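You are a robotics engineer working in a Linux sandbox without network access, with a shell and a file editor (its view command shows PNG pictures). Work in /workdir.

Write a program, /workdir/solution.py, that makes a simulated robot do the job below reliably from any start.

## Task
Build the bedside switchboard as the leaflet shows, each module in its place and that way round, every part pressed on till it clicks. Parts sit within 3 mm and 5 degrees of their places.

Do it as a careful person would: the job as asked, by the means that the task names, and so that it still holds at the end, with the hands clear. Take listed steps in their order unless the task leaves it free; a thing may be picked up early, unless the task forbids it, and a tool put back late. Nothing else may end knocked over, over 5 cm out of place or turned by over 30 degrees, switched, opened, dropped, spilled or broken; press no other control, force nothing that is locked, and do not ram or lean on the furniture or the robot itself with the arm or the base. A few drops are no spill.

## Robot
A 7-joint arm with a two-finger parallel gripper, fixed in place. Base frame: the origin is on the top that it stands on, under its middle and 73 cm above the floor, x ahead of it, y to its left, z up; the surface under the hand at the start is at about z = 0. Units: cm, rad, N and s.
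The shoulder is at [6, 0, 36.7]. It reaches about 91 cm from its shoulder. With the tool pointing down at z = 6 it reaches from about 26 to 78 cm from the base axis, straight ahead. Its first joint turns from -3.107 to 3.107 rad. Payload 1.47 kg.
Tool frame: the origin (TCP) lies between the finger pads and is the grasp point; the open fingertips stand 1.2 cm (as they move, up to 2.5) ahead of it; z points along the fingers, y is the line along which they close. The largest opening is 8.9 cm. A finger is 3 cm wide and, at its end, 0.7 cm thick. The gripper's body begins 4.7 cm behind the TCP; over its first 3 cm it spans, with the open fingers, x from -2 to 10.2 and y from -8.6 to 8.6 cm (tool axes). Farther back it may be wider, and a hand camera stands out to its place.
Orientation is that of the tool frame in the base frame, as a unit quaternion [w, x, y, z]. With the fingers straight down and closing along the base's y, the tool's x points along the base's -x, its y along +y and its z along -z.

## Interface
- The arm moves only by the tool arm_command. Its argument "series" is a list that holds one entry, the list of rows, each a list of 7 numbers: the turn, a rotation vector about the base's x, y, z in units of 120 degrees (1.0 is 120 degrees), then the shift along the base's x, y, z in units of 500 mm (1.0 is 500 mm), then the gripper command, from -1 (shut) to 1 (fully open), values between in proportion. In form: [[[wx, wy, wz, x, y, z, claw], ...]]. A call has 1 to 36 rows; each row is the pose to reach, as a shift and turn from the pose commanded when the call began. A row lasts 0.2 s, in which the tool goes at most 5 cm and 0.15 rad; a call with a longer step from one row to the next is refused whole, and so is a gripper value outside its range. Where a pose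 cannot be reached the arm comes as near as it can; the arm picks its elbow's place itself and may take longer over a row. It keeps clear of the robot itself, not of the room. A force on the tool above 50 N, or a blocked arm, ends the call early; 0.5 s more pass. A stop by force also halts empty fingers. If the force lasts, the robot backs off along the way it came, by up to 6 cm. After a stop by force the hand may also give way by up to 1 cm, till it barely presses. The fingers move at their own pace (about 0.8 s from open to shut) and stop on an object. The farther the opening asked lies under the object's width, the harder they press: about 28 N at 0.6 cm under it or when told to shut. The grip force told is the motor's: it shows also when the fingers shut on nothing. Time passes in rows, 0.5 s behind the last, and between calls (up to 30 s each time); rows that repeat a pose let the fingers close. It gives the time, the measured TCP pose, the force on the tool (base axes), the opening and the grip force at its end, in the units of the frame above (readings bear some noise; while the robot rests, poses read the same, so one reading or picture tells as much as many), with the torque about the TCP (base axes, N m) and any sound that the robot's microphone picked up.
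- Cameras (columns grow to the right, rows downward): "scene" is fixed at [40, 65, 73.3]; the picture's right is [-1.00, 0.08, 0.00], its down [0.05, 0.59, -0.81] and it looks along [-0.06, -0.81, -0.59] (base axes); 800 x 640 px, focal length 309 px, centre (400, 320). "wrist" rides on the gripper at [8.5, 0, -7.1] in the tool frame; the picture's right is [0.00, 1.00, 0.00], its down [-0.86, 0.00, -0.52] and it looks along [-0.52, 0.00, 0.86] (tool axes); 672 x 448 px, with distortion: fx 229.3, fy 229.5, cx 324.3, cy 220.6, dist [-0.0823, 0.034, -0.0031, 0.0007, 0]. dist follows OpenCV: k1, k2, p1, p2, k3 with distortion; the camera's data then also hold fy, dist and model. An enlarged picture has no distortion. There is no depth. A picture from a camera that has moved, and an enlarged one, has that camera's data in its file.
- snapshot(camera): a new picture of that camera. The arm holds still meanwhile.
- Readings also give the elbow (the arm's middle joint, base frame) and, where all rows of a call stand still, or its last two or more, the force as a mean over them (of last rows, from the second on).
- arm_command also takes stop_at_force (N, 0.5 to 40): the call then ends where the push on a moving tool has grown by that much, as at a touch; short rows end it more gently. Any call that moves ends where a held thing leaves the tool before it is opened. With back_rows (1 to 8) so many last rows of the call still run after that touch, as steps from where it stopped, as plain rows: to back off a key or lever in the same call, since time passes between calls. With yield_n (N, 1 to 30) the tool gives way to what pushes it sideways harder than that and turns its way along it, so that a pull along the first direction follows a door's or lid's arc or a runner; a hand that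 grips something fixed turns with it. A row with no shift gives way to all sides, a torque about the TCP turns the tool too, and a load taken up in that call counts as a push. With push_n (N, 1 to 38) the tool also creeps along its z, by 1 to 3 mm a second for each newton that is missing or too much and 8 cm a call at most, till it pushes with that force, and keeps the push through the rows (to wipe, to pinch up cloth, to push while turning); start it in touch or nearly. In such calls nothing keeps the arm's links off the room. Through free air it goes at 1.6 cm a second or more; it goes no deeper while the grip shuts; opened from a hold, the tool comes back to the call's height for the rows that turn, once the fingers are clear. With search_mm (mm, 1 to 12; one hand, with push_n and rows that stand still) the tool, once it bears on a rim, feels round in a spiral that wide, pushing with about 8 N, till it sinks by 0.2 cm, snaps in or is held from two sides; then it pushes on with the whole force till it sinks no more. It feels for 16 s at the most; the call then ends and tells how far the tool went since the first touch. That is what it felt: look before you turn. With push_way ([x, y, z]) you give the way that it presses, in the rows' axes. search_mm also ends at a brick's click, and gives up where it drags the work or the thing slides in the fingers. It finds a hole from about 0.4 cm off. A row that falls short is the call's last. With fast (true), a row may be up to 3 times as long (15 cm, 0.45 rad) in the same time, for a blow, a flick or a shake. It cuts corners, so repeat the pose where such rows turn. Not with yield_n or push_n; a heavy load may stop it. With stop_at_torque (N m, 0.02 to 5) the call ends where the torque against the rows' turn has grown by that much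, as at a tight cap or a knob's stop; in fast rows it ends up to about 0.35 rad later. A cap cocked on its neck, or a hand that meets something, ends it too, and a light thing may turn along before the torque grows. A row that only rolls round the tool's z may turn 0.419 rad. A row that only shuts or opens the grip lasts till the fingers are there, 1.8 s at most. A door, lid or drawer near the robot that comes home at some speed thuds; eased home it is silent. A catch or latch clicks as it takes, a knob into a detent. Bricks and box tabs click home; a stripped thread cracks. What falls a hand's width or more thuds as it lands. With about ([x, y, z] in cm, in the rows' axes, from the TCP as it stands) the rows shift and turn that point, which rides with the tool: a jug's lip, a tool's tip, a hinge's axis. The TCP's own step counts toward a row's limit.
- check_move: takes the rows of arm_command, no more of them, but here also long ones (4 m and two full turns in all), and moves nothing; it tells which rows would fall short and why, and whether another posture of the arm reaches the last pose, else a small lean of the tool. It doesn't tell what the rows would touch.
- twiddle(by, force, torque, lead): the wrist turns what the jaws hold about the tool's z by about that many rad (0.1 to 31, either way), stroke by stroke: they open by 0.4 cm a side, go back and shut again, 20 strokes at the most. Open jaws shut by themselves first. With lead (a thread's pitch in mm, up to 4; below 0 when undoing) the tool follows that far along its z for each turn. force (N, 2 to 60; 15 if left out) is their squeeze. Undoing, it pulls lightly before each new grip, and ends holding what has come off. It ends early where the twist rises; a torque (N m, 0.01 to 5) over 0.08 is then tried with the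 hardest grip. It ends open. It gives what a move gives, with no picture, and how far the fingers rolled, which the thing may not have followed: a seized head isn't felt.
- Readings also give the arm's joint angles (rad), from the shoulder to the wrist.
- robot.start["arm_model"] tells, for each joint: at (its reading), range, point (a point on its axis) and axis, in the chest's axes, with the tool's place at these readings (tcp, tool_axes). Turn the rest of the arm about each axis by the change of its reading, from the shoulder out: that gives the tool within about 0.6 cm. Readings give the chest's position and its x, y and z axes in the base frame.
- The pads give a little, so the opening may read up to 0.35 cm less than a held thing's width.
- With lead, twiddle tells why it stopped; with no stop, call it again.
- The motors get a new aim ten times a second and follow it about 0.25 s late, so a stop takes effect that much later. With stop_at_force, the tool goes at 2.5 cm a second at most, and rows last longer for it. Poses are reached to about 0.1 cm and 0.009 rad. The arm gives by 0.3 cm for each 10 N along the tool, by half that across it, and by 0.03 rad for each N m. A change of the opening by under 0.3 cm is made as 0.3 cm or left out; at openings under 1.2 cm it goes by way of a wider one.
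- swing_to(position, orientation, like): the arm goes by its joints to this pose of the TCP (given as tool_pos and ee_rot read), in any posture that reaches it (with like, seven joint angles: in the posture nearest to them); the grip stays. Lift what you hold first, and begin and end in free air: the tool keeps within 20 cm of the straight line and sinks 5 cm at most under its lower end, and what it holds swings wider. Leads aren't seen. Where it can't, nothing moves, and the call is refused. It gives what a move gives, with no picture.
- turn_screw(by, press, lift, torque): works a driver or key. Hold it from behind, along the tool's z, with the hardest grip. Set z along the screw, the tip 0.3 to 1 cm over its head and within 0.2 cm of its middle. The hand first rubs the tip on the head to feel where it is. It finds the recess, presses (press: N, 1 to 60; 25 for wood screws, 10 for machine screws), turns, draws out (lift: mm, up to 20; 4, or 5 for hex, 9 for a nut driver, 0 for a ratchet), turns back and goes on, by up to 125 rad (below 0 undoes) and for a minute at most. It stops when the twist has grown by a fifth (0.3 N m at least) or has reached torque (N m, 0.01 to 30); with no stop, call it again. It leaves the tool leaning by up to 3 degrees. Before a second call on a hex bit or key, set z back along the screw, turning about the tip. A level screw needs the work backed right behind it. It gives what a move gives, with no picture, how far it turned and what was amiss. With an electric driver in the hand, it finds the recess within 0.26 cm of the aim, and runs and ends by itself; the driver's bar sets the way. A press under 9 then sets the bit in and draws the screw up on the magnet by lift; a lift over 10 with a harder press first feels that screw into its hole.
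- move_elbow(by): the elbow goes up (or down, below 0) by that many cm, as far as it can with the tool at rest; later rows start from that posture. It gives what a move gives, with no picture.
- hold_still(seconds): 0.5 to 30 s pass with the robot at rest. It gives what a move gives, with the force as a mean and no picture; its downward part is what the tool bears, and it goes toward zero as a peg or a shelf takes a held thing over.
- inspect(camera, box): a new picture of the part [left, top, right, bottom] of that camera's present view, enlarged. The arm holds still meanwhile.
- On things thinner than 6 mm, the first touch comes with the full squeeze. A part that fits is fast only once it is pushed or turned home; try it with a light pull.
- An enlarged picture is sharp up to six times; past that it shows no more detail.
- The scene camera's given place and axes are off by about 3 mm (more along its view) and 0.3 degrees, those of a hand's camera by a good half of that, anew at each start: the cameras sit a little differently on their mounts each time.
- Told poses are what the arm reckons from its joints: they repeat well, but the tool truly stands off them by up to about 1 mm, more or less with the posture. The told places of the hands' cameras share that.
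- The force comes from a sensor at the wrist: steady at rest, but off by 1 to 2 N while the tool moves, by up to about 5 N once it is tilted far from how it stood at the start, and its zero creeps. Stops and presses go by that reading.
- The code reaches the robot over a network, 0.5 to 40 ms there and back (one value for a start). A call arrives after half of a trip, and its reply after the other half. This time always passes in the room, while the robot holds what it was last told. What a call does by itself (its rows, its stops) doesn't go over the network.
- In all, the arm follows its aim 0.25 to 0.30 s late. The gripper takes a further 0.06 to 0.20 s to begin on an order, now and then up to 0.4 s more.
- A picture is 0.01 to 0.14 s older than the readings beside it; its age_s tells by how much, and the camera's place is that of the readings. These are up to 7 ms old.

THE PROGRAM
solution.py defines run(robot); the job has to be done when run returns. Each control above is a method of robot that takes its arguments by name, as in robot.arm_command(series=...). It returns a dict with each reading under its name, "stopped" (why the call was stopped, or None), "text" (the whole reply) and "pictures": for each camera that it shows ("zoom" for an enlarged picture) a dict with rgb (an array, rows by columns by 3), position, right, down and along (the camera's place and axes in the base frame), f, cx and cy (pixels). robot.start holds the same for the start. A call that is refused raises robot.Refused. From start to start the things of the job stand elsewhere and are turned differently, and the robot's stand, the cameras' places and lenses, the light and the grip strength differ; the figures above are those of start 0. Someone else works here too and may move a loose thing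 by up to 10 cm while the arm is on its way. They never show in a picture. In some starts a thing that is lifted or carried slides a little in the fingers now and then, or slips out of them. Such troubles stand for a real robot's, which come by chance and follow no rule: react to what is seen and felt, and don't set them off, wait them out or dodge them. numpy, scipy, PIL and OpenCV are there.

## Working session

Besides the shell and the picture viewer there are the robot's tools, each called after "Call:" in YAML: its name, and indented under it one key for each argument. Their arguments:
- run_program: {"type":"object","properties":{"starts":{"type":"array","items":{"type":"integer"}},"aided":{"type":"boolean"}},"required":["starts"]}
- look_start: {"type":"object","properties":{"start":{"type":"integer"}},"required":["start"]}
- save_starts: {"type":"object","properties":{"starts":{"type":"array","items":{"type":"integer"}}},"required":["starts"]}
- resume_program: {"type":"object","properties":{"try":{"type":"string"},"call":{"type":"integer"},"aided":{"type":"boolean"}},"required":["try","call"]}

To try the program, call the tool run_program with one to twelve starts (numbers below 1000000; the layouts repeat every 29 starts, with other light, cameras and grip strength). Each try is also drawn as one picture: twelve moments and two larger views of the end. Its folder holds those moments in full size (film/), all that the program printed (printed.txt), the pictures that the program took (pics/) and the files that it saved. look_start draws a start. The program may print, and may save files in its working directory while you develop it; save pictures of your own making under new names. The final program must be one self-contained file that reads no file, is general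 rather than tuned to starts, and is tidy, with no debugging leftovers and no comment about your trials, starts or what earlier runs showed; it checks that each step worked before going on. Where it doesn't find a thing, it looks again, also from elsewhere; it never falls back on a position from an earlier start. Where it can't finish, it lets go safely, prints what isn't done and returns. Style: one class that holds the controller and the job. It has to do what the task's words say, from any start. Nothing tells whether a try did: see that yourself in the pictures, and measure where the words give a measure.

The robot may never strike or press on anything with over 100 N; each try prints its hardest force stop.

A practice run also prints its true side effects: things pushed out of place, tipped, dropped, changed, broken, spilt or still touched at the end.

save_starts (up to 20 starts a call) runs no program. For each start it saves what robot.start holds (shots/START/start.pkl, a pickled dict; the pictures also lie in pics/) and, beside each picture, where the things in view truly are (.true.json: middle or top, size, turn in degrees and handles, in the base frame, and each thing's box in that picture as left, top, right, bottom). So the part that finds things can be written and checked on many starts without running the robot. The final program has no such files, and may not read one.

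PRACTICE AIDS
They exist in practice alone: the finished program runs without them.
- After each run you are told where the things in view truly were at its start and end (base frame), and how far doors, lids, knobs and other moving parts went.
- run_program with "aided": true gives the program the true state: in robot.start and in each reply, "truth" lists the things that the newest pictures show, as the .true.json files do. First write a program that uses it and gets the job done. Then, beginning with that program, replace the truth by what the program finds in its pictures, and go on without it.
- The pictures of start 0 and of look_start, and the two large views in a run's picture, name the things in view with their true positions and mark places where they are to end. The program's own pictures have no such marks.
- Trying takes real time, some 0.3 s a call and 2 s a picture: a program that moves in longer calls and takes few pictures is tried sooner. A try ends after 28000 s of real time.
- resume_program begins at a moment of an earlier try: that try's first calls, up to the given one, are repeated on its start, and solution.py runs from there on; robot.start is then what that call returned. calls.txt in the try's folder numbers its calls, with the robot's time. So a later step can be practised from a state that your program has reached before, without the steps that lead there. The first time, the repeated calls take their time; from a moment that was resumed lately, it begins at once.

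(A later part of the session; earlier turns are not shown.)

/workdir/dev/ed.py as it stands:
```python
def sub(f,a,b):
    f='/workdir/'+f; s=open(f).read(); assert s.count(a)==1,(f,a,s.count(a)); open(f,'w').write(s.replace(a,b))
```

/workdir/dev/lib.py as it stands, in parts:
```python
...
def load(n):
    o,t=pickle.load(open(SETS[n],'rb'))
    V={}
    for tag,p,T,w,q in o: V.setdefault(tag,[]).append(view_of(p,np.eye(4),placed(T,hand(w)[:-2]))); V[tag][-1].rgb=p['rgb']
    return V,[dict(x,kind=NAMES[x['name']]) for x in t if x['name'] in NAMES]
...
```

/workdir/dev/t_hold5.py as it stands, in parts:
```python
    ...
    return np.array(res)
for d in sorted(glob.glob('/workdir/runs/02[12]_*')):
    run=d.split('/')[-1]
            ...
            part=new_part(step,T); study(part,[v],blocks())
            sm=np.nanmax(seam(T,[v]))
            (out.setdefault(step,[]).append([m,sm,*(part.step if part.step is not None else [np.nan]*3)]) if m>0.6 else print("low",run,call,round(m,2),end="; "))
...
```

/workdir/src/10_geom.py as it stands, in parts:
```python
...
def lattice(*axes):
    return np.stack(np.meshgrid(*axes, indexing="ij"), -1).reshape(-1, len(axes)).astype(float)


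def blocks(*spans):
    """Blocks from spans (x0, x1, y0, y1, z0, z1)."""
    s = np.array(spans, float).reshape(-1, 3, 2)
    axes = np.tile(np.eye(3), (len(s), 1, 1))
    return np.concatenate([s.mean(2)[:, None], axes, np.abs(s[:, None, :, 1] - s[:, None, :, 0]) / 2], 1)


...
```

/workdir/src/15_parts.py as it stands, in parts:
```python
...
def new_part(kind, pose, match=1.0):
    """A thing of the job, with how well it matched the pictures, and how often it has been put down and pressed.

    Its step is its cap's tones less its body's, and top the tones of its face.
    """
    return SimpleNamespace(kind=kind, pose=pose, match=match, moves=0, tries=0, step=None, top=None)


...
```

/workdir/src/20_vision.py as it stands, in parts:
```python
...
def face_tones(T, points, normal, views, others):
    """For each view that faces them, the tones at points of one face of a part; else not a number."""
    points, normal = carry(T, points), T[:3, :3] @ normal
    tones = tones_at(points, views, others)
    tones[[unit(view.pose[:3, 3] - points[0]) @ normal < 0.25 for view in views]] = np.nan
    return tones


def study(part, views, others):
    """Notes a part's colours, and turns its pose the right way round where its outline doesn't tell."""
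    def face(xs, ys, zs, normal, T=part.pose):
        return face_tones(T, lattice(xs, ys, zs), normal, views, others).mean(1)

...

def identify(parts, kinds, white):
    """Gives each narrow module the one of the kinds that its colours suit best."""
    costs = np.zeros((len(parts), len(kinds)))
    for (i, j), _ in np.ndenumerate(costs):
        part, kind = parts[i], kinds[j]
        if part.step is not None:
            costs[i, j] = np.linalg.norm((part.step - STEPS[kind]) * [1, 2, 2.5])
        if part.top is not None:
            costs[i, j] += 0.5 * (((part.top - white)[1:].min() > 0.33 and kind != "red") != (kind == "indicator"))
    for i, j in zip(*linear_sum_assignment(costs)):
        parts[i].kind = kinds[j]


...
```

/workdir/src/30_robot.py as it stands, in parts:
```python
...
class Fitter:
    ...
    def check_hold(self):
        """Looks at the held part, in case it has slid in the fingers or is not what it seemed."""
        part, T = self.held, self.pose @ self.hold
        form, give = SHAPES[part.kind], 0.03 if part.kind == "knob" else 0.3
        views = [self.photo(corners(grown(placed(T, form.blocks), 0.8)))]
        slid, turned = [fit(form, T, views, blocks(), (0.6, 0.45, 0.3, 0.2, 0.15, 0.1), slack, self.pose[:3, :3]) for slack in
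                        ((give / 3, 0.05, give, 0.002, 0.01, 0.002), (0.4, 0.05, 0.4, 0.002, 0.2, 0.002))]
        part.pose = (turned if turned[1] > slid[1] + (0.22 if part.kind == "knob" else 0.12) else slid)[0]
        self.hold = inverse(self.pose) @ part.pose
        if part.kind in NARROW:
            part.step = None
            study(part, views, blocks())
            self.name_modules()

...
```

```bash
cd /workdir/dev; python3 - <<'EOF'
from ed import sub
sub('src/15_parts.py','''    Its step is its cap's tones less its body's, and top the tones of its face.
    """
    return SimpleNamespace(kind=kind, pose=pose, match=match, moves=0, tries=0, step=None, top=None)''',
'''    Its step is its cap's tones less its body's, top the tones of its face, and seam how dark a line runs round that.
    """
    return SimpleNamespace(kind=kind, pose=pose, match=match, moves=0, tries=0, step=None, top=None, seam=None)''')
sub('src/20_vision.py','''def identify(parts, kinds, white):
    """Gives each narrow module the one of the kinds that its colours suit best."""''',
'''def seam_of(part, view):
    """How dark the gap beside a module's rocker is, if it has one, in a picture from close by; None if it can't be seen."""
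    lines = [face_tones(part.pose, lattice(side * np.arange(0.55, 1.06, 0.03), np.arange(-2, 3) * 0.7, [3.3]), Z, [view], blocks())
             [0, :, 0].reshape(-1, 5).mean(1) for side in (-1, 1)]
    return max((np.median(line) - line.min() for line in lines if np.isfinite(line).all()), default=None)


def identify(parts, kinds, white):
    """Gives each narrow module the one of the kinds that its looks suit best."""''')
sub('src/20_vision.py','''!= (kind == "indicator"))
''','''!= (kind == "indicator"))
        if part.seam is not None and kind != "red":
            costs[i, j] += 0.6 * ((part.seam > 0.7) != (kind == "switch"))
''')
sub('src/30_robot.py','''            part.step = None
            study(part, views, blocks())''','''            part.step, part.seam = None, seam_of(part, views[0])
            study(part, views, blocks())''')
EOF
python3 - <<'EOF'
import pickle
R=pickle.load(open('/workdir/dev/world.pkl','rb'))
for n,(site,parts,F) in R.items():
    for p in parts+F: p.seam=None
pickle.dump(R,open('/workdir/dev/world.pkl','wb'))
EOF
sed -i 's/sm=np.nanmax(seam(T,\[v\]))/sm=seam_of(part,v); sm=np.nan if sm is None else sm/; s/02\[12\]_\*/022_*/' t_hold5.py; timeout 300 python3 t_hold5.py | grep -A5 "^switch\|^blank\|^indic\|^red"; timeout 250 python3 t_mock.py 9 | grep -v "^('" | tail; cd ..; dev/build.sh 3300 dev/log_tail.py
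```

```text
indicator 8
[[0.7  0.12 0.97 0.01 0.  ]
 [0.7  0.18 0.97 0.01 0.03]
 [0.74 0.37 1.12 0.02 0.05]
 [0.79 0.47 1.16 0.03 0.05]
 [0.8  0.48 1.19 0.03 0.06]]
switch 31
[[ 0.65  1.04  0.91 -0.04  0.02]
 [ 0.7   1.07  0.92 -0.01  0.04]
 [ 0.78  1.22  0.99  0.03  0.05]
 [ 0.81  1.35  1.1   0.04  0.07]
 [ 0.84  1.38  1.15  0.04  0.08]]
--
red 8
[[0.84 0.69 0.12 0.66 0.01]
 [0.86 0.72 0.17 0.75 0.03]
 [0.9  0.8  0.28 0.83 0.05]
 [0.92 0.86 0.33 0.95 0.07]
 [0.92 0.92 0.34 1.   0.07]]
--
blank 6
[[0.74 0.08 0.92 0.07 0.2 ]
 [0.75 0.09 0.93 0.07 0.2 ]
 [0.8  0.15 0.97 0.08 0.22]
 [0.85 0.26 1.06 0.09 0.23]
 [0.86 0.26 1.07 0.09 0.24]]
   put switch [-36.   10.    1.7] 1.0 44.0
   put dimmer [-36.    8.    2.8] 0.0 43.0
   put dimmer [-50.  12.   0.] 1.0 52.0
   put red [-36.   10.    2.8] 0.0 44.0
   put red [-36.   10.    1.7] 1.0 44.0
   put switch [-36.   10.    2.8] 0.0 44.0
   put switch [-36.   10.    1.7] 1.0 44.0
   put knob [22.   -8.    1.88] 0.98 53.0
the switchboard is built
9 calls 350 sim 482 cpu 21
1912 solution.py
```

Call:
run_program:
  starts: [6,9,13,14,15,16,17,18,19]
  aided: true

```text
start 6: the program ran to its end; ended at 1158 s after 754 calls; force stops 0; side effects: none; picture: runs/023_start6/film.png
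truly, at the start (base frame, cm): grid frame middle [60.8, 25.7, 2.4], turned -28.0 degrees; indicator module middle [52.3, 15.5, 2.8], turned 32.0 degrees; white switch module middle [78.3, 4.0, 2.1], turned -40.0 degrees; white switch module middle [42.5, -19.1, 2.8], turned 169.0 degrees; white switch module middle [35.9, -38.4, 2.1], turned -45.0 degrees; white switch module middle [58.8, -8.4, 2.8], turned -28.0 degrees; dimmer module middle [49.5, -14.3, 2.8], turned 41.0 degrees; fan regulator module middle [65.2, 6.0, 2.8], turned -61.0 degrees; three-pin module middle [39.2, -26.5, 3.4], turned -135.0 degrees; red switch module middle [24.1, -42.7, 1.1], turned -80.0 degrees; charger module middle [82.9, 17.4, 2.8], turned 45.0 degrees; blank module middle [65.0, -3.6, 2.8], turned -81.0 degrees; cover plate middle [24.0, -19.1, 2.5], turned -135.0 degrees; small knob middle [46.2, 21.1, 0.8], turned 50.0 degrees; small knob middle [29.8, 0.8, 2.5], turned 142.0 degrees; surface case middle [44.9, -1.8, 4.5], turned -135.0 degrees
truly, at the end (base frame, cm): grid frame middle [44.9, -1.8, 6.6], turned -135.0 degrees; indicator module middle [51.5, -0.2, 6.9], turned 45.0 degrees; white switch module middle [41.6, -0.1, 6.9], turned 45.0 degrees; white switch module middle [46.6, -5.1, 6.9], turned 45.0 degrees; white switch module middle [49.8, -1.8, 6.9], turned -135.0 degrees; white switch module middle [48.2, -3.5, 6.9], turned 45.0 degrees; dimmer module middle [44.9, -6.7, 7.3], turned 45.0 degrees; fan regulator module middle [43.3, -8.3, 7.3], turned -135.0 degrees; three-pin module middle [45.7, 3.9, 6.8], turned -135.0 degrees; red switch module middle [43.3, 1.5, 6.9], turned -135.0 degrees; charger module middle [40.0, -1.8, 6.8], turned 45.0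 degrees; blank module middle [38.4, -3.4, 6.8], turned -135.0 degrees; cover plate middle [44.9, -1.8, 7.5], turned -135.0 degrees; small knob middle [43.3, -8.3, 9.2], turned -30.0 degrees; small knob middle [44.9, -6.7, 9.2], turned -164.0 degrees; surface case middle [44.9, -1.8, 4.5], turned -135.0 degrees
the red is not to be found
the red is not to be found
the fingers met something by the red
the switchboard is built
sim 1158 calls 750

start 9: the program ran to its end; ended at 934 s after 538 calls; force stops 0; side effects: none; picture: runs/023_start9/film.png
truly, at the start (base frame, cm): grid frame middle [11.3, 31.4, 2.4], turned -28.0 degrees; indicator module middle [18.6, 43.4, 2.3], turned 140.0 degrees; white switch module middle [26.5, 43.8, 2.8], turned 160.0 degrees; white switch module middle [55.0, 13.2, 2.8], turned 174.0 degrees; white switch module middle [79.6, -15.3, 2.1], turned -45.0 degrees; white switch module middle [46.0, 19.8, 3.5], turned -45.0 degrees; dimmer module middle [35.8, 20.6, 2.8], turned 165.0 degrees; fan regulator module middle [37.5, 28.3, 3.9], turned -45.0 degrees; three-pin module middle [62.2, -1.6, 3.4], turned -59.0 degrees; red switch module middle [78.7, -2.7, 1.8], turned 63.0 degrees; charger module middle [33.2, 32.5, 3.4], turned -45.0 degrees; blank module middle [41.7, 24.0, 3.4], turned -45.0 degrees; cover plate middle [58.0, -14.8, 2.5], turned -45.0 degrees; small knob middle [16.3, 8.6, 0.9], turned 145.0 degrees; small knob middle [33.5, -5.7, 2.5], turned 3.0 degrees; surface case middle [40.7, 6.0, 4.5], turned -45.0 degrees
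truly, at the end (base frame, cm): grid frame middle [40.8, 6.0, 6.6], turned -45.0 degrees; indicator module middle [39.2, 12.6, 6.9], turned -45.0 degrees; white switch module middle [44.1, 7.7, 6.9], turned 135.0 degrees; white switch module middle [39.1, 2.8, 6.9], turned 135.0 degrees; white switch module middle [42.5, 9.3, 6.9], turned -45.0 degrees; white switch module middle [40.8, 11.0, 6.9], turned -45.0 degrees; dimmer module middle [45.7, 6.1, 7.3], turned 135.0 degrees; fan regulator module middle [47.3, 4.4, 7.3], turned -45.0 degrees; three-pin module middle [35.0, 6.8, 6.8], turned -45.0 degrees; red switch module middle [37.5, 4.4, 6.9], turned -45.0 degrees; charger module middle [40.7, 1.1, 6.8], turned -45.0 degrees; blank module middle [42.4, -0.5, 6.8], turned -45.0 degrees; cover plate middle [40.8, 6.0, 7.5], turned -45.0 degrees; small knob middle [47.3, 4.4, 9.2], turned -108.0 degrees; small knob middle [45.7, 6.1, 9.2], turned 65.0 degrees; surface case middle [40.8, 6.0, 4.5], turned -45.0 degrees
the fingers met something by the knob
the grid slipped out of the fingers
the dimmer is no longer where it was
the red slipped out of the fingers
the switchboard is built
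sim 934 calls 538

start 13: the program ran to its end; ended at 889 s after 545 calls; force stops 0; side effects: none; picture: runs/023_start13/film.png
truly, at the start (base frame, cm): grid frame middle [33.9, 13.9, 2.4], turned 81.0 degrees; indicator module middle [57.3, 15.4, 1.1], turned 174.0 degrees; white switch module middle [40.3, 29.2, 1.1], turned 48.0 degrees; white switch module middle [46.5, -26.5, 3.5], turned -90.0 degrees; white switch module middle [53.0, -46.8, 2.0], turned 0.0 degrees; white switch module middle [48.8, 6.8, 2.8], turned -19.0 degrees; dimmer module middle [48.0, -19.9, 2.8], turned 35.0 degrees; fan regulator module middle [45.5, -12.7, 2.8], turned 101.0 degrees; three-pin module middle [43.2, -35.5, 3.4], turned -53.0 degrees; red switch module middle [52.6, -53.6, 2.1], turned 0.0 degrees; charger module middle [49.4, 31.9, 1.7], turned 88.0 degrees; blank module middle [34.0, -0.5, 2.8], turned 109.0 degrees; cover plate middle [30.5, -41.5, 2.5], turned -90.0 degrees; small knob middle [20.1, 4.1, 2.5], turned -118.0 degrees; small knob middle [18.0, -19.3, 0.8], turned 32.0 degrees; surface case middle [33.0, -14.5, 4.5], turned -90.0 degrees
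truly, at the end (base frame, cm): indicator module middle [36.5, -8.8, 6.9], turned 90.0 degrees; white switch module middle [29.5, -15.7, 6.9], turned 90.0 degrees; white switch module middle [36.5, -11.1, 6.9], turned -90.0 degrees; white switch module middle [36.4, -15.7, 6.9], turned -89.0 degrees; white switch module middle [36.5, -13.4, 6.9], turned -90.0 degrees; dimmer module middle [36.4, -18.0, 7.3], turned 90.0 degrees; fan regulator module middle [36.5, -20.3, 7.3], turned -90.0 degrees; three-pin module middle [29.4, -10.0, 6.8], turned -90.0 degrees; red switch module middle [29.5, -13.4, 6.9], turned -90.0 degrees; charger module middle [29.5, -18.0, 6.8], turned 90.0 degrees; blank module middle [29.5, -20.3, 6.8], turned 90.0 degrees; cover plate middle [32.9, -14.6, 7.5], turned -90.0 degrees; small knob middle [36.5, -20.3, 9.2], turned 157.0 degrees; small knob middle [36.4, -18.0, 9.2], turned 66.0 degrees; surface case middle [32.9, -14.6, 4.5], turned -90.0 degrees; electrics board middle [35.0, -14.5, 1.5], turned -90.0 degrees
the red slipped out of the fingers
the blank slipped out of the fingers
the switchboard is built
sim 889 calls 544

start 14: the program ran to its end; ended at 922 s after 573 calls; force stops 0; side effects: none; picture: runs/023_start14/film.png
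truly, at the start (base frame, cm): grid frame middle [61.0, 31.4, 2.4], turned 162.0 degrees; indicator module middle [78.0, 25.6, 2.8], turned 46.0 degrees; white switch module middle [86.8, 23.9, 2.1], turned 38.0 degrees; white switch module middle [48.0, -8.9, 2.8], turned 167.0 degrees; white switch module middle [31.3, -24.1, 2.8], turned 151.0 degrees; white switch module middle [66.4, 14.2, 2.8], turned 157.0 degrees; dimmer module middle [59.4, -0.1, 2.8], turned -130.0 degrees; fan regulator module middle [58.0, 12.8, 2.8], turned 49.0 degrees; three-pin module middle [38.1, -15.6, 3.4], turned 162.0 degrees; red switch module middle [33.0, -30.6, 2.8], turned 177.0 degrees; charger module middle [75.0, 14.7, 2.8], turned 102.0 degrees; blank module middle [65.2, 6.8, 2.8], turned 0.0 degrees; cover plate middle [24.0, -12.0, 2.5], turned -135.0 degrees; small knob middle [34.7, 12.6, 2.5], turned 141.0 degrees; small knob middle [29.2, 9.3, 2.5], turned -108.0 degrees; switchboard leaflet middle [65.4, -16.2, 13.3], turned -136.0 degrees
truly, at the end (base frame, cm): grid frame middle [45.0, 5.4, 6.6], turned -135.0 degrees; indicator module middle [51.5, 7.0, 6.9], turned 45.0 degrees; white switch module middle [49.9, 5.3, 6.9], turned 45.0 degrees; white switch module middle [41.7, 7.0, 6.9], turned 45.0 degrees; white switch module middle [46.6, 2.1, 6.9], turned -135.0 degrees; white switch module middle [48.3, 3.7, 6.9], turned 45.0 degrees; dimmer module middle [45.0, 0.4, 7.3], turned 45.0 degrees; fan regulator module middle [43.4, -1.2, 7.3], turned 45.0 degrees; three-pin module middle [45.7, 11.1, 6.8], turned -135.0 degrees; red switch module middle [43.3, 8.6, 6.9], turned 45.0 degrees; charger module middle [40.1, 5.4, 6.8], turned 45.0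 degrees; blank module middle [38.4, 3.8, 6.8], turned 45.0 degrees; cover plate middle [45.0, 5.4, 7.5], turned -135.0 degrees; small knob middle [45.0, 0.4, 9.2], turned 70.0 degrees; small knob middle [43.4, -1.2, 9.2], turned -159.0 degrees; surface case middle [45.0, 5.4, 4.5], turned -135.0 degrees
the fingers missed the red
the switchboard is built
sim 922 calls 573

start 15: the program ran to its end; ended at 1557 s after 913 calls; force stops 1, the hardest at 50 N; side effects: none; picture: runs/023_start15/film.png
truly, at the start (base frame, cm): grid frame middle [57.5, 34.1, 2.4], turned -15.0 degrees; indicator module middle [80.0, 25.7, 2.8], turned -111.0 degrees; white switch module middle [68.6, 6.0, 2.8], turned 132.0 degrees; white switch module middle [43.0, -13.8, 2.8], turned 99.0 degrees; white switch module middle [22.0, -35.7, 1.1], turned -170.0 degrees; white switch module middle [57.3, 1.3, 2.8], turned 36.0 degrees; dimmer module middle [46.3, -8.5, 2.8], turned -59.0 degrees; fan regulator module middle [65.8, 13.2, 2.8], turned 166.0 degrees; three-pin module middle [39.2, -19.5, 3.4], turned -135.0 degrees; red switch module middle [30.5, -33.3, 2.8], turned 76.0 degrees; charger module middle [80.2, 9.6, 1.7], turned -60.0 degrees; blank module middle [62.9, 4.2, 3.4], turned -135.0 degrees; cover plate middle [24.0, -12.0, 2.5], turned -135.0 degrees; small knob middle [37.6, 12.4, 2.5], turned 25.0 degrees; small knob middle [31.5, 11.4, 2.5], turned -122.0 degrees; surface case middle [44.9, 5.3, 4.5], turned -135.0 degrees
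truly, at the end (base frame, cm): grid frame middle [44.9, 5.4, 6.6], turned -135.0 degrees; indicator module middle [41.6, 7.0, 6.9], turned -135.0 degrees; white switch module middle [46.6, 2.0, 6.9], turned 45.0 degrees; white switch module middle [49.9, 5.3, 6.9], turned 45.0 degrees; white switch module middle [48.2, 3.7, 6.9], turned -135.0 degrees; white switch module middle [51.5, 6.9, 6.9], turned 45.0 degrees; dimmer module middle [45.0, 0.4, 7.3], turned -135.0 degrees; fan regulator module middle [43.3, -1.2, 7.3], turned 45.0 degrees; three-pin module middle [45.8, 11.1, 6.8], turned -135.0 degrees; red switch module middle [43.3, 8.6, 6.9], turned 45.0 degrees; charger module middle [40.1, 5.4, 6.8], turned 45.0 degrees; blank module middle [38.4, 3.8, 6.8], turned -135.0 degrees; cover plate middle [43.1, 3.6, 8.2], turned -135.0 degrees; small knob middle [39.3, 27.7, 0.8], turned -15.0 degrees; small knob middle [36.5, 39.0, 0.8], turned -133.0 degrees; switchboard leaflet middle [68.2, -14.7, 13.3], turned -135.0 degrees
what seemed the indicator is the switch
the indicator won't come to hand
what seemed the indicator is the switch
the indicator is no longer where it was
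what seemed the indicator is the switch
what seemed the indicator is the switch
what seemed the indicator is the switch
the indicator won't click home
the indicator is down in its place, but was not heard to click
what seemed the switch is the blank
what seemed the switch is the blank
the switch is down in its place, but was not heard to click
the cover won't click home
the cover can't be reached
the cover can't be reached
the cover can't be reached
the cover can't be reached
the cover can't be reached
the cover can't be reached
the cover can't be reached
the cover can't be reached
the cover can't be reached
not done: cover, knob, knob
sim 1557 calls 913

start 16: the program ran to its end; ended at 834 s after 526 calls; force stops 0; side effects: none; picture: runs/023_start16/film.png
truly, at the start (base frame, cm): grid frame middle [57.4, -25.1, 2.4], turned 106.0 degrees; indicator module middle [61.3, -41.1, 2.8], turned 111.0 degrees; white switch module middle [55.1, -45.8, 2.8], turned 105.0 degrees; white switch module middle [18.5, -46.5, 3.5], turned 180.0 degrees; white switch module middle [5.4, -52.5, 2.1], turned -84.0 degrees; white switch module middle [23.7, -47.8, 2.8], turned -92.0 degrees; dimmer module middle [34.5, -47.1, 2.8], turned 113.0 degrees; fan regulator module middle [48.0, -42.3, 2.8], turned -47.0 degrees; three-pin module middle [11.7, -46.0, 3.4], turned 66.0 degrees; red switch module middle [-0.5, -44.8, 2.8], turned -31.0 degrees; charger module middle [73.7, -38.7, 2.0], turned 18.0 degrees; blank module middle [42.5, -46.5, 3.4], turned 180.0 degrees; cover plate middle [3.5, -30.5, 2.5], turned 180.0 degrees; small knob middle [22.6, -15.9, 0.9], turned -58.0 degrees; small knob middle [39.9, -14.7, 0.8], turned -179.0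 degrees; surface case middle [30.5, -33.0, 4.5], turned 180.0 degrees
truly, at the end (base frame, cm): grid frame middle [30.5, -33.1, 6.6], turned 180.0 degrees; indicator module middle [36.2, -36.6, 6.9], turned 0.0 degrees; white switch module middle [31.6, -36.6, 6.9], turned 0.0 degrees; white switch module middle [33.9, -36.6, 6.9], turned 180.0 degrees; white switch module middle [29.3, -36.6, 6.9], turned 0.0 degrees; white switch module middle [29.3, -29.6, 6.9], turned -180.0 degrees; dimmer module middle [27.0, -36.6, 7.3], turned 0.0 degrees; fan regulator module middle [24.7, -36.6, 7.3], turned 180.0 degrees; three-pin module middle [35.1, -29.6, 6.8], turned 179.0 degrees; red switch module middle [31.6, -29.6, 6.9], turned 0.0 degrees; charger module middle [27.0, -29.6, 6.8], turned 0.0 degrees; blank module middle [24.7, -29.6, 6.8], turned 180.0 degrees; cover plate middle [30.5, -33.1, 7.5], turned 180.0 degrees; small knob middle [27.0, -36.6, 9.2], turned -158.0 degrees; small knob middle [24.7, -36.6, 9.2], turned 41.0 degrees; surface case middle [30.5, -33.1, 4.5], turned 180.0 degrees
the switchboard is built
sim 834 calls 526

start 17: the program ran to its end; ended at 934 s after 567 calls; force stops 0; side effects: none; picture: runs/023_start17/film.png
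truly, at the start (base frame, cm): grid frame middle [28.5, 22.2, 2.4], turned -7.0 degrees; indicator module middle [43.7, 25.1, 2.8], turned -10.0 degrees; white switch module middle [43.2, 13.5, 2.8], turned -111.0 degrees; white switch module middle [46.5, -26.5, 3.5], turned -90.0 degrees; white switch module middle [51.9, -59.3, 1.1], turned -46.0 degrees; white switch module middle [45.8, -21.2, 2.8], turned -137.0 degrees; dimmer module middle [46.5, -14.5, 3.9], turned -90.0 degrees; fan regulator module middle [36.7, 1.2, 2.8], turned -27.0 degrees; three-pin module middle [42.8, -33.8, 3.4], turned 131.0 degrees; red switch module middle [52.4, -47.0, 2.1], turned 6.0 degrees; charger module middle [49.2, 28.1, 2.1], turned 90.0 degrees; blank module middle [46.5, -2.5, 3.4], turned -90.0 degrees; cover plate middle [30.5, -41.5, 2.5], turned -90.0 degrees; small knob middle [19.4, -22.1, 2.5], turned -45.0 degrees; small knob middle [20.8, -11.9, 2.5], turned -145.0 degrees; switchboard leaflet middle [63.1, -15.4, 13.3], turned -90.0 degrees
truly, at the end (base frame, cm): indicator module middle [36.5, -8.7, 6.9], turned -90.0 degrees; white switch module middle [36.5, -15.6, 6.9], turned -90.0 degrees; white switch module middle [36.5, -11.0, 6.9], turned -90.0 degrees; white switch module middle [36.5, -13.3, 6.9], turned -90.0 degrees; white switch module middle [29.5, -15.6, 6.9], turned 90.0 degrees; dimmer module middle [36.5, -17.9, 7.3], turned -89.0 degrees; fan regulator module middle [36.5, -20.2, 7.3], turned -90.0 degrees; three-pin module middle [29.5, -9.8, 6.8], turned -91.0 degrees; red switch module middle [29.5, -13.3, 6.9], turned 90.0 degrees; charger module middle [29.5, -17.9, 6.8], turned 90.0 degrees; blank module middle [29.5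, -20.2, 6.8], turned -90.0 degrees; cover plate middle [33.0, -14.5, 7.5], turned -90.0 degrees; small knob middle [36.5, -20.2, 9.2], turned -2.0 degrees; small knob middle [36.5, -17.9, 9.2], turned -114.0 degrees; surface case middle [33.0, -14.5, 4.5], turned -90.0 degrees; electrics board middle [35.0, -14.5, 1.5], turned -90.0 degrees
the fan slipped out of the fingers
the fan slipped out of the fingers
the red slipped out of the fingers
the red slipped out of the fingers
the switchboard is built
sim 934 calls 566

start 18: the program ran to its end; ended at 842 s after 529 calls; force stops 0; side effects: none; picture: runs/023_start18/film.png
truly, at the start (base frame, cm): grid frame middle [55.1, 24.1, 2.4], turned -118.0 degrees; indicator module middle [82.9, 14.8, 1.9], turned 68.0 degrees; white switch module middle [77.0, 21.2, 1.1], turned -84.0 degrees; white switch module middle [45.5, -19.8, 2.8], turned 102.0 degrees; white switch module middle [19.9, -45.6, 1.1], turned 128.0 degrees; white switch module middle [55.2, -10.6, 3.5], turned -135.0 degrees; dimmer module middle [50.0, -13.0, 2.8], turned 147.0 degrees; fan regulator module middle [63.6, -2.1, 3.9], turned -135.0 degrees; three-pin module middle [35.1, -26.2, 3.4], turned 67.0 degrees; red switch module middle [29.5, -35.0, 2.8], turned 137.0 degrees; charger module middle [43.8, 12.7, 2.8], turned 68.0 degrees; blank module middle [52.2, 3.6, 2.8], turned 44.0 degrees; cover plate middle [20.5, -22.6, 2.5], turned -135.0 degrees; small knob middle [63.1, 5.2, 2.5], turned 175.0 degrees; small knob middle [27.1, 2.4, 0.9], turned -141.0 degrees; surface case middle [41.4, -5.3, 4.5], turned -135.0 degrees
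truly, at the end (base frame, cm): grid frame middle [41.4, -5.3, 6.6], turned -135.0 degrees; indicator module middle [48.0, -3.7, 6.9], turned 45.0 degrees; white switch module middle [43.1, -8.6, 6.9], turned 45.0 degrees; white switch module middle [44.7, -6.9, 6.9], turned 45.0 degrees; white switch module middle [38.1, -3.6, 6.9], turned -135.0 degrees; white switch module middle [46.3, -5.3, 6.9], turned -135.0 degrees; dimmer module middle [41.5, -10.2, 7.3], turned -135.0 degrees; fan regulator module middle [39.8, -11.8, 7.3], turned -134.0 degrees; three-pin module middle [42.2, 0.5, 6.8], turned -135.0 degrees; red switch module middle [39.8, -2.0, 6.9], turned -135.0 degrees; charger module middle [36.5, -5.2, 6.8], turned 45.0 degrees; blank module middle [34.9, -6.9, 6.8], turned 45.0 degrees; cover plate middle [41.4, -5.3, 7.5], turned -135.0 degrees; small knob middle [41.5, -10.2, 9.2], turned 177.0 degrees; small knob middle [39.8, -11.8, 9.2], turned 56.0 degrees; surface case middle [41.4, -5.3, 4.5], turned -135.0 degrees
the indicator is no longer where it was
the switchboard is built
sim 842 calls 528

start 19: the program ran to its end; ended at 1041 s after 621 calls; force stops 0; side effects: none; picture: runs/023_start19/film.png
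truly, at the start (base frame, cm): grid frame middle [25.1, 41.2, 2.4], turned -70.0 degrees; indicator module middle [49.1, 49.5, 2.8], turned -93.0 degrees; white switch module middle [42.9, 45.0, 2.8], turned -44.0 degrees; white switch module middle [46.5, 3.5, 3.5], turned -90.0 degrees; white switch module middle [41.8, -28.4, 1.1], turned -131.0 degrees; white switch module middle [44.5, 21.3, 2.8], turned 8.0 degrees; dimmer module middle [48.7, 13.4, 2.8], turned 34.0 degrees; fan regulator module middle [47.7, 29.3, 2.8], turned -101.0 degrees; three-pin module middle [45.9, -4.7, 3.4], turned 161.0 degrees; red switch module middle [52.5, -24.4, 1.9], turned -11.0 degrees; charger module middle [44.0, 58.0, 2.1], turned 96.0 degrees; blank module middle [39.4, 33.6, 2.8], turned -15.0 degrees; cover plate middle [30.5, -11.5, 2.5], turned -90.0 degrees; small knob middle [19.8, 22.8, 2.5], turned 150.0 degrees; small knob middle [21.1, 7.9, 2.5], turned -127.0 degrees; switchboard leaflet middle [62.0, 15.5, 13.3], turned -90.0 degrees
truly, at the end (base frame, cm): grid frame middle [32.9, 15.5, 6.6], turned -90.0 degrees; indicator module middle [36.5, 21.3, 6.9], turned -90.0 degrees; white switch module middle [36.5, 16.7, 6.9], turned -90.0 degrees; white switch module middle [36.5, 19.0, 6.9], turned -90.0 degrees; white switch module middle [29.5, 14.4, 6.9], turned 90.0 degrees; white switch module middle [36.5, 14.4, 6.9], turned -90.0 degrees; dimmer module middle [36.4, 12.1, 7.3], turned 90.0 degrees; fan regulator module middle [36.5, 9.8, 7.3], turned 90.0 degrees; three-pin module middle [29.5, 20.1, 6.8], turned -90.0 degrees; red switch module middle [29.5, 16.7, 6.9], turned -90.0 degrees; charger module middle [29.5, 12.1, 6.8], turned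 -90.0 degrees; blank module middle [29.5, 9.8, 6.8], turned -90.0 degrees; cover plate middle [32.9, 15.5, 7.5], turned -90.0 degrees; small knob middle [36.5, 9.8, 9.2], turned 69.0 degrees; small knob middle [36.4, 12.1, 9.2], turned -100.0 degrees; surface case middle [32.9, 15.5, 4.5], turned -90.0 degrees
the switch slipped out of the fingers
the fan slipped out of the fingers
the charger slipped out of the fingers
the switchboard is built
sim 1041 calls 621
```

```bash
cd /workdir; grep -n "stock\|missing\|!!\|== step\|hold\|confirm\|HEARD\|50 N\|on work" runs/023_start15/log.txt | cut -c1-190 | head -150
```

```text
45:   confirm grid [-29.36 -11.57   2.33] up 1.00 m 0.77 moved [-0.  0.  0.] True err [ 0.02  0.05 -0.07] tilt 0/0 yaw -15/-15.0
46:   confirm cover [26.99 -2.55  2.44] up 1.00 m 0.72 moved [ 0.01  0.01 -0.  ] True err [ 0.09 -0.11 -0.06] tilt 0/0 yaw -135/-135.0
47:   stock grid [-29.36 -11.57   2.33] up 1.00 m 0.77
48:   stock cover [26.99 -2.55  2.44] up 1.00 m 0.72
49:   stock indicator [-39.3   10.43   2.77] up 0.14 m 0.75
50:   stock charger [-28.03  21.83   1.65] up -1.00 m 0.75
51:   stock switch [-17.24  16.09   2.74] up 0.14 m 0.69
52:   stock fan [-20.15   8.76   2.77] up 0.04 m 0.68
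53:   stock dimmer [ 8.8  11.23  2.77] up 0.04 m 0.68
54:   stock red [37.38 16.9   2.83] up 0.16 m 0.68
55:   stock blank [-12.05  13.52   3.35] up 1.00 m 0.67
56:   stock switch [14.78 11.98  2.77] up 0.04 m 0.66
57:   stock switch [-6.09 11.57  2.77] up 0.04 m 0.66
58:   stock switch [45.17 12.64  1.07] up 0.04 m 0.63
59:   stock knob [  5.06 -13.83   2.45] up 1.00 m 0.60
60:   stock knob [  0.07 -10.42   2.45] up 1.00 m 0.60
61:   stock socket [21.54 13.45  3.35] up 1.00 m 0.74
62:   missing []
71:   confirm knob [  4.94 -13.94   2.45] up 1.00 m 0.54 moved [0.01 0.16 0.  ] True err [ 0.11  0.14 -0.05] tilt 0/0 yaw 102/-122.0
72:   missing ['knob']
73:== step 0 grid call 52 cpu 43
82:   confirm grid [-29.3  -11.52   2.33] up 1.00 m 0.80 moved [-0.01 -0.08  0.  ] True err [ 0.01 -0.03 -0.07] tilt 0/0 yaw -15/-15.0
88:65 photo check_hold<set_in [43, 167, 604, 378]
89:   hold grid [ 0.05 -0.03 -0.09] [ 0. -0. -0.] err [ 0.03  0.07 -0.04] tilt 0/0 yaw -135/-135.0
97:73 123.7 push<press_home<do_step {'push_n': 36, 'yield_n': 2} [-0.02 -0.06  9.79] w 0.0 F [-3.7 -0.2 34.8]  HEARD snap 
99:== step 1 indicator call 74 cpu 48
109:   confirm indicator [-39.55  10.32   2.77] up 0.14 m 0.75 moved [0.05 0.28 0.  ] True err [ 0.25  0.28 -0.01] tilt 82/87 yaw -125/-111.0
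122:   confirm indicator [-15.89 -18.76   1.07] up 0.04 m 0.78 moved [ 0.74 -0.4   0.  ] True err [ 0.22 -0.06 -0.02] tilt 87/87 yaw -29/-29.0
125:   confirm indicator [-15.89 -18.77   1.07] up 0.04 m 0.81 moved [-0.    0.01  0.  ] True err [ 0.22 -0.05 -0.02] tilt 87/87 yaw -29/-29.0
138:   confirm indicator [-16.15 -25.82   1.65] up 1.00 m 0.68 moved [ 0.2  -0.09  0.  ] True err [ 0.2   0.07 -0.05] tilt 0/0 yaw -30/-30.0
144:114 photo check_hold<set_in [254, 197, 395, 302]
145:   hold switch [ 0.   -0.02  0.14] [-0.   -0.01 -0.  ] err [-5.9   5.52  9.46] tilt 0/87 yaw -135/36.0
146:!!  what seemed the indicator is the switch
152:== step 1 indicator call 119 cpu 51
156:   confirm indicator [-17.34  16.12   2.74] up 0.14 m 0.82 moved [0.09 0.05 0.  ] True err [ 30.69 -28.8    0.95] tilt 82/0 yaw -54/-30.0
168:   confirm indicator [-22.43  -6.63   2.77] up 0.04 m 0.85 moved [-0.16  0.12  0.  ] True err [18.21 -9.1   0.98] tilt 87/0 yaw -30/-30.0
181:   confirm indicator [-22.03  -7.9    3.35] up 1.00 m 0.80 moved [ 0.04 -0.09  0.  ] True err [16.94 -8.43  1.65] tilt 0/0 yaw -60/-30.0
186:   confirm indicator [14.68 11.89  2.77] up 0.04 m 0.89 moved [ 0.02  0.13 -0.  ] True err [  5.02 -48.5    0.98] tilt 87/0 yaw -81/-30.0
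198:   confirm indicator [ -4.5  -28.63   1.07] up 0.04 m 0.61 moved [-0.14  0.21  0.  ] True err [-10.04  -6.25  -0.72] tilt 87/0 yaw -30/-30.0
202:   confirm indicator [-16.17 -25.97   1.65] up 1.00 m 0.87 moved [-0.2   0.14  0.  ] True err [ 0.01  0.18 -0.05] tilt 0/0 yaw -30/-30.0
206:   confirm indicator [ -4.47 -28.67   1.07] up 0.04 m 0.86 moved [-0.05  0.    0.  ] True err [-10.08  -6.24  -0.72] tilt 87/0 yaw -30/-30.0
212:   confirm indicator [-6.22 11.37  2.77] up 0.04 m 0.93 moved [-0.08  0.26 -0.  ] True err [ 19.33 -33.3    0.98] tilt 87/0 yaw 36/-30.0
225:   confirm indicator [-29.38 -24.9    1.07] up 0.04 m 0.64 moved [0.27 0.44 0.  ] True err [10.1   8.68 -0.72] tilt 87/0 yaw 90/-30.0
226:!!  the indicator won't come to hand
227:== step 1 indicator call 183 cpu 56
231:   confirm indicator [ -4.48 -28.74   1.07] up 0.04 m 0.74 moved [-0.04  0.06  0.  ] True err [-10.12  -6.18  -0.72] tilt 87/0 yaw -30/-30.0
236:   confirm indicator [45.38 12.51  1.07] up 0.04 m 0.65 moved [-0.25 -0.01  0.  ] True err [-16.14 -70.54  -0.72] tilt 87/0 yaw 10/-30.0
249:   confirm indicator [30.07 11.91  3.35] up 1.00 m 0.84 moved [-0.11  0.01  0.  ] True err [ -5.85 -59.31   1.65] tilt 0/0 yaw 60/-30.0
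255:208 photo check_hold<set_in [254, 198, 395, 304]
256:   hold switch [ 0.04 -0.03 -0.07] [-0.  0. -0.] err [ 0.06 -0.02  0.11] tilt 0/0 yaw -135/-135.0
257:!!  what seemed the indicator is the switch
263:== step 1 indicator call 213 cpu 57
268:   confirm indicator [ -4.48 -28.74   1.07] up 0.04 m 0.16 moved [0. 0. 0.] False err [-10.12  -6.18  -0.72] tilt 87/0 yaw -30/-30.0
269:!!  the indicator is no longer where it was
270:== step 1 indicator call 217 cpu 58
283:   on work []
292:   confirm switch [-16.16 -25.93   1.65] up 1.00 m 0.60 moved [ 0.02 -0.04  0.  ] True err [-9.97 -8.06  0.7 ] tilt 0/87 yaw -30/90.0
293:   stock switch [ -4.96 -33.59   1.07] up 0.04 m 0.65
294:   missing ['knob']
334:   confirm cover [27.03 -2.62  2.44] up 1.00 m 0.63 moved [-0.08  0.02  0.  ] True err [ 0.01 -0.09 -0.06] tilt 0/0 yaw -135/-135.0
335:   confirm charger [-28.03  21.71   1.65] up -1.00 m 0.54 moved [-0.09  0.09  0.  ] True err [-0.07  0.09 -0.05] tilt 180/180 yaw 121/-60.0
336:   confirm fan [-20.2    8.62   2.77] up 0.04 m 0.61 moved [-0.07  0.15  0.  ] True err [ 0.02  0.07 -0.  ] tilt 87/87 yaw -15/166.0
337:   confirm dimmer [ 8.74 11.16  2.77] up 0.04 m 0.55 moved [0.01 0.1  0.  ] True err [ 0.02  0.04 -0.  ] tilt 87/87 yaw -57/-59.0
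338:   confirm red [37.39 16.9   2.83] up 0.16 m 0.54 moved [ 0.02 -0.02  0.  ] True err [-0.03 -0.06  0.05] tilt 81/87 yaw -105/76.0
339:   confirm blank [-12.12  13.43   3.35] up 1.00 m 0.68 moved [-0.01  0.11  0.  ] True err [ 0.14  0.08 -0.05] tilt 0/0 yaw -135/-135.0
340:   confirm knob [  4.93 -13.85   2.45] up 1.00 m 0.59 moved [ 0.07 -0.05  0.  ] True err [ 0.18  0.08 -0.05] tilt 0/0 yaw -36/-122.0
341:   confirm socket [21.55 13.44  3.35] up 1.00 m 0.54 moved [-0.02  0.    0.  ] True err [ 0.05 -0.05 -0.05] tilt 0/0 yaw -135/-135.0
342:   confirm indicator [-16.11 -25.98   1.65] up 1.00 m 0.60 moved [-0.08  0.    0.  ] True err [-0.05  0.15 -0.05] tilt 0/0 yaw -28/-30.0
343:   confirm switch [-22.    -8.05   3.35] up 1.00 m 0.57 moved [-0.13  0.08  0.  ] True err [ 0.11 -0.06  0.  ] tilt 0/0 yaw -59/120.0
344:   confirm switch [-28.96 -24.97   1.07] up 0.04 m 0.70 moved [-0.33 -0.25  0.  ] True err [-0.25  0.18 -0.02] tilt 87/87 yaw 90/90.0
345:   confirm switch [30.08 11.9   3.35] up 1.00 m 0.57 moved [-0.07  0.01  0.  ] True err [ 0.04 -0.11  0.  ] tilt 0/0 yaw -118/-120.0
346:   stock cover [27.03 -2.62  2.44] up 1.00 m 0.63
347:   stock charger [-28.03  21.71   1.65] up -1.00 m 0.54
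348:   stock fan [-20.2    8.62   2.77] up 0.04 m 0.61
349:   stock dimmer [ 8.74 11.16  2.77] up 0.04 m 0.55
350:   stock red [37.39 16.9   2.83] up 0.16 m 0.54
351:   stock blank [-12.12  13.43   3.35] up 1.00 m 0.68
352:   stock knob [  4.93 -13.85   2.45] up 1.00 m 0.59
353:   stock socket [21.55 13.44  3.35] up 1.00 m 0.54
354:   stock indicator [-16.11 -25.98   1.65] up 1.00 m 0.60
355:   stock switch [-22.    -8.05   3.35] up 1.00 m 0.57
356:   stock switch [-28.96 -24.97   1.07] up 0.04 m 0.70
357:   stock switch [30.08 11.9   3.35] up 1.00 m 0.57
358:   stock switch [ -4.96 -33.59   1.07] up 0.04 m 0.65
359:   stock knob [  0.02 -10.27   2.45] up 1.00 m 0.65
360:   missing []
371:   stock charger [-28.09  21.58   1.65] up -1.00 m 0.59
372:   missing []
381:   stock dimmer [ 8.64 11.18  2.77] up 0.04 m 0.64
382:   missing []
391:   confirm switch [30.03 11.91  3.35] up 1.00 m 0.50 moved [0.04 0.03 0.  ] True err [ 0.08 -0.08  0.  ] tilt 0/0 yaw -118/-120.0
392:   stock red [37.24 16.98  2.77] up 0.04 m 0.61
393:   missing []
403:   confirm knob [  0.02 -10.27   2.45] up 1.00 m 0.44 moved [0. 0. 0.] False err [ 0.09  0.03 -0.05] tilt 0/0 yaw 65/25.0
404:   missing ['knob', 'knob']
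413:   stock socket [21.34 13.51  3.35] up 1.00 m 0.63
414:   missing ['knob', 'knob']
423:   stock switch [-22.01  -8.21   3.35] up 1.00 m 0.61
424:   missing ['knob', 'knob']
433:   confirm red [37.26 16.89  2.77] up 0.04 m 0.53 moved [-0.09  0.05  0.  ] True err [ 0.06  0.04 -0.02] tilt 87/87 yaw -103/76.0
434:   stock switch [30.   11.89  3.35] up 1.00 m 0.70
435:   missing ['knob', 'knob']
444:   stock knob [  0.09 -10.25   2.45] up 1.00 m 0.64
445:   stock knob [  5.01 -13.85   2.45] up 1.00 m 0.60
446:   missing []
450:   confirm indicator [-16.17 -25.98   1.65] up 1.00 m 0.90 moved [0.05 0.05 0.  ] True err [ 0.    0.19 -0.05] tilt 0/0 yaw -30/-30.0
454:   confirm indicator [ -5.03 -33.49   1.07] up 0.04 m 0.50 moved [ 0.13 -0.01 -0.  ] True err [-13.1   -2.44  -0.72] tilt 87/0 yaw -30/-30.0
467:   confirm indicator [-18.2  -18.02   1.65] up 1.00 m 0.80 moved [ 0.14  0.13 -0.  ] True err [ 7.07 -4.   -0.05] tilt 0/0 yaw -60/-30.0
473:367 photo check_hold<set_in [257, 213, 390, 316]
474:   hold switch [-0.17 -0.07 -0.08] [-0.  0.  0.] err [0.16 0.07 0.03] tilt 0/0 yaw -135/45.0
475:!!  what seemed the indicator is the switch
481:== step 1 indicator call 372 cpu 104
486:   confirm indicator [29.95 11.96  3.35] up 1.00 m 0.83 moved [ 0.09 -0.01  0.  ] True err [ -5.72 -59.26   1.65] tilt 0/0 yaw -120/-30.0
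492:382 photo check_hold<set_in [257, 212, 391, 316]
493:   hold switch [-0.07 -0.05 -0.01] [-0.    0.01 -0.  ] err [0.19 0.11 0.  ] tilt 0/0 yaw -135/-135.0
494:!!  what seemed the indicator is the switch
500:== step 1 indicator call 387 cpu 104
504:   confirm indicator [-22.02  -8.22   3.35] up 1.00 m 0.86 moved [-0.01  0.02 -0.  ] True err [16.7  -8.21  1.65] tilt 0/0 yaw -60/-30.0
510:396 photo check_hold<set_in [258, 213, 391, 315]
511:   hold switch [-0.06 -0.08 -0.03] [-0.  0. -0.] err [ 0.17  0.1  -0.01] tilt 0/0 yaw -135/45.0
512:!!  what seemed the indicator is the switch
518:== step 1 indicator call 401 cpu 104
522:   confirm indicator [-29.32 -24.9    1.07] up 0.04 m 0.72 moved [0.29 0.21 0.  ] True err [10.06  8.63 -0.72] tilt 87/0 yaw 90/-30.0
535:   confirm indicator [-30.02 -26.2    1.65] up 1.00 m 0.81 moved [-0.16  0.13  0.  ] True err [ 9.63 10.14 -0.05] tilt 0/0 yaw 150/-30.0
541:422 photo check_hold<set_in [258, 215, 390, 317]
542:   hold indicator [-0.09 -0.08 -0.06] [-0.  0. -0.] err [ 13.57 -28.02  10.62] tilt 0/0 yaw -135/-30.0
567:!!  the indicator won't click home
568:== step 1 indicator call 446 cpu 105
584:462 737.3 press_home<do_step  [-5.2   3.52 11.24] w 0.0 F [ 0.4 -0.6  0.5]   STOP stopped in row 2: the force on the tool passed its limit at 50 N (the readings are from after the stop);
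585:== step 2 switch call 462 cpu 105
593:   confirm switch [-16.17 -26.02   1.65] up 1.00 m 0.88 moved [-0.03  0.03  0.  ] True err [-7.03  4.42  0.  ] tilt 0/0 yaw -30/120.0
599:474 photo check_hold<set_in [258, 213, 391, 319]
600:   hold blank [-0.03 -0.07  0.09] [-0.  0. -0.] err [-12.98   0.96   8.78] tilt 0/0 yaw -135/-135.0
601:!!  what seemed the switch is the blank
607:== step 2 switch call 479 cpu 106
611:   confirm switch [-18.16 -18.     1.65] up 1.00 m 0.87 moved [ 0.04 -0.03  0.  ] True err [0.05 0.16 0.  ] tilt 0/0 yaw -60/120.0
617:488 photo check_hold<set_in [256, 215, 389, 320]
618:   hold switch [-0.07  0.02  0.1 ] [-0. -0.  0.] err [ 0.2   0.14 -0.12] tilt 0/0 yaw -135/45.0
621:491 782.6 push<set_in<do_step {'push_n': 25, 'yield_n': 2} [-3.    3.49  9.91] w 4.49 F [-2.9 -0.4 22.3]  HEARD snap 
625:== step 3 switch call 494 cpu 106
633:   confirm switch [29.91 12.06  3.35] up 1.00 m 0.84 moved [0.04 0.04 0.  ] True err [0.17 0.1  0.  ] tilt 0/0 yaw -120/-120.0
639:506 photo check_hold<set_in [257, 213, 390, 318]
640:   hold switch [-0.02 -0.03  0.05] [-0.  0. -0.] err [ 0.16  0.12 -0.09] tilt 0/0 yaw -135/-135.0
643:509 808.9 push<set_in<do_step {'push_n': 25, 'yield_n': 2} [-0.74  3.5   9.97] w 4.49 F [-3.5  0.2 22.9]  HEARD snap 
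647:== step 4 switch call 512 cpu 106
655:   confirm switch [-22.04  -8.24   3.35] up 1.00 m 0.87 moved [ 0.06 -0.01  0.  ] True err [0.   0.21 0.  ] tilt 0/0 yaw -59/121.0
661:524 photo check_hold<set_in [256, 214, 389, 319]
662:   hold switch [-0.06  0.    0.02] [-0. -0. -0.] err [ 0.23  0.1  -0.08] tilt 0/0 yaw -135/45.0
665:527 833.6 push<set_in<do_step {'push_n': 25, 'yield_n': 2} [1.57 3.5  9.91] w 4.49 F [-2.1  0.2 20.9]  HEARD snap 
669:== step 5 dimmer call 530 cpu 106
```

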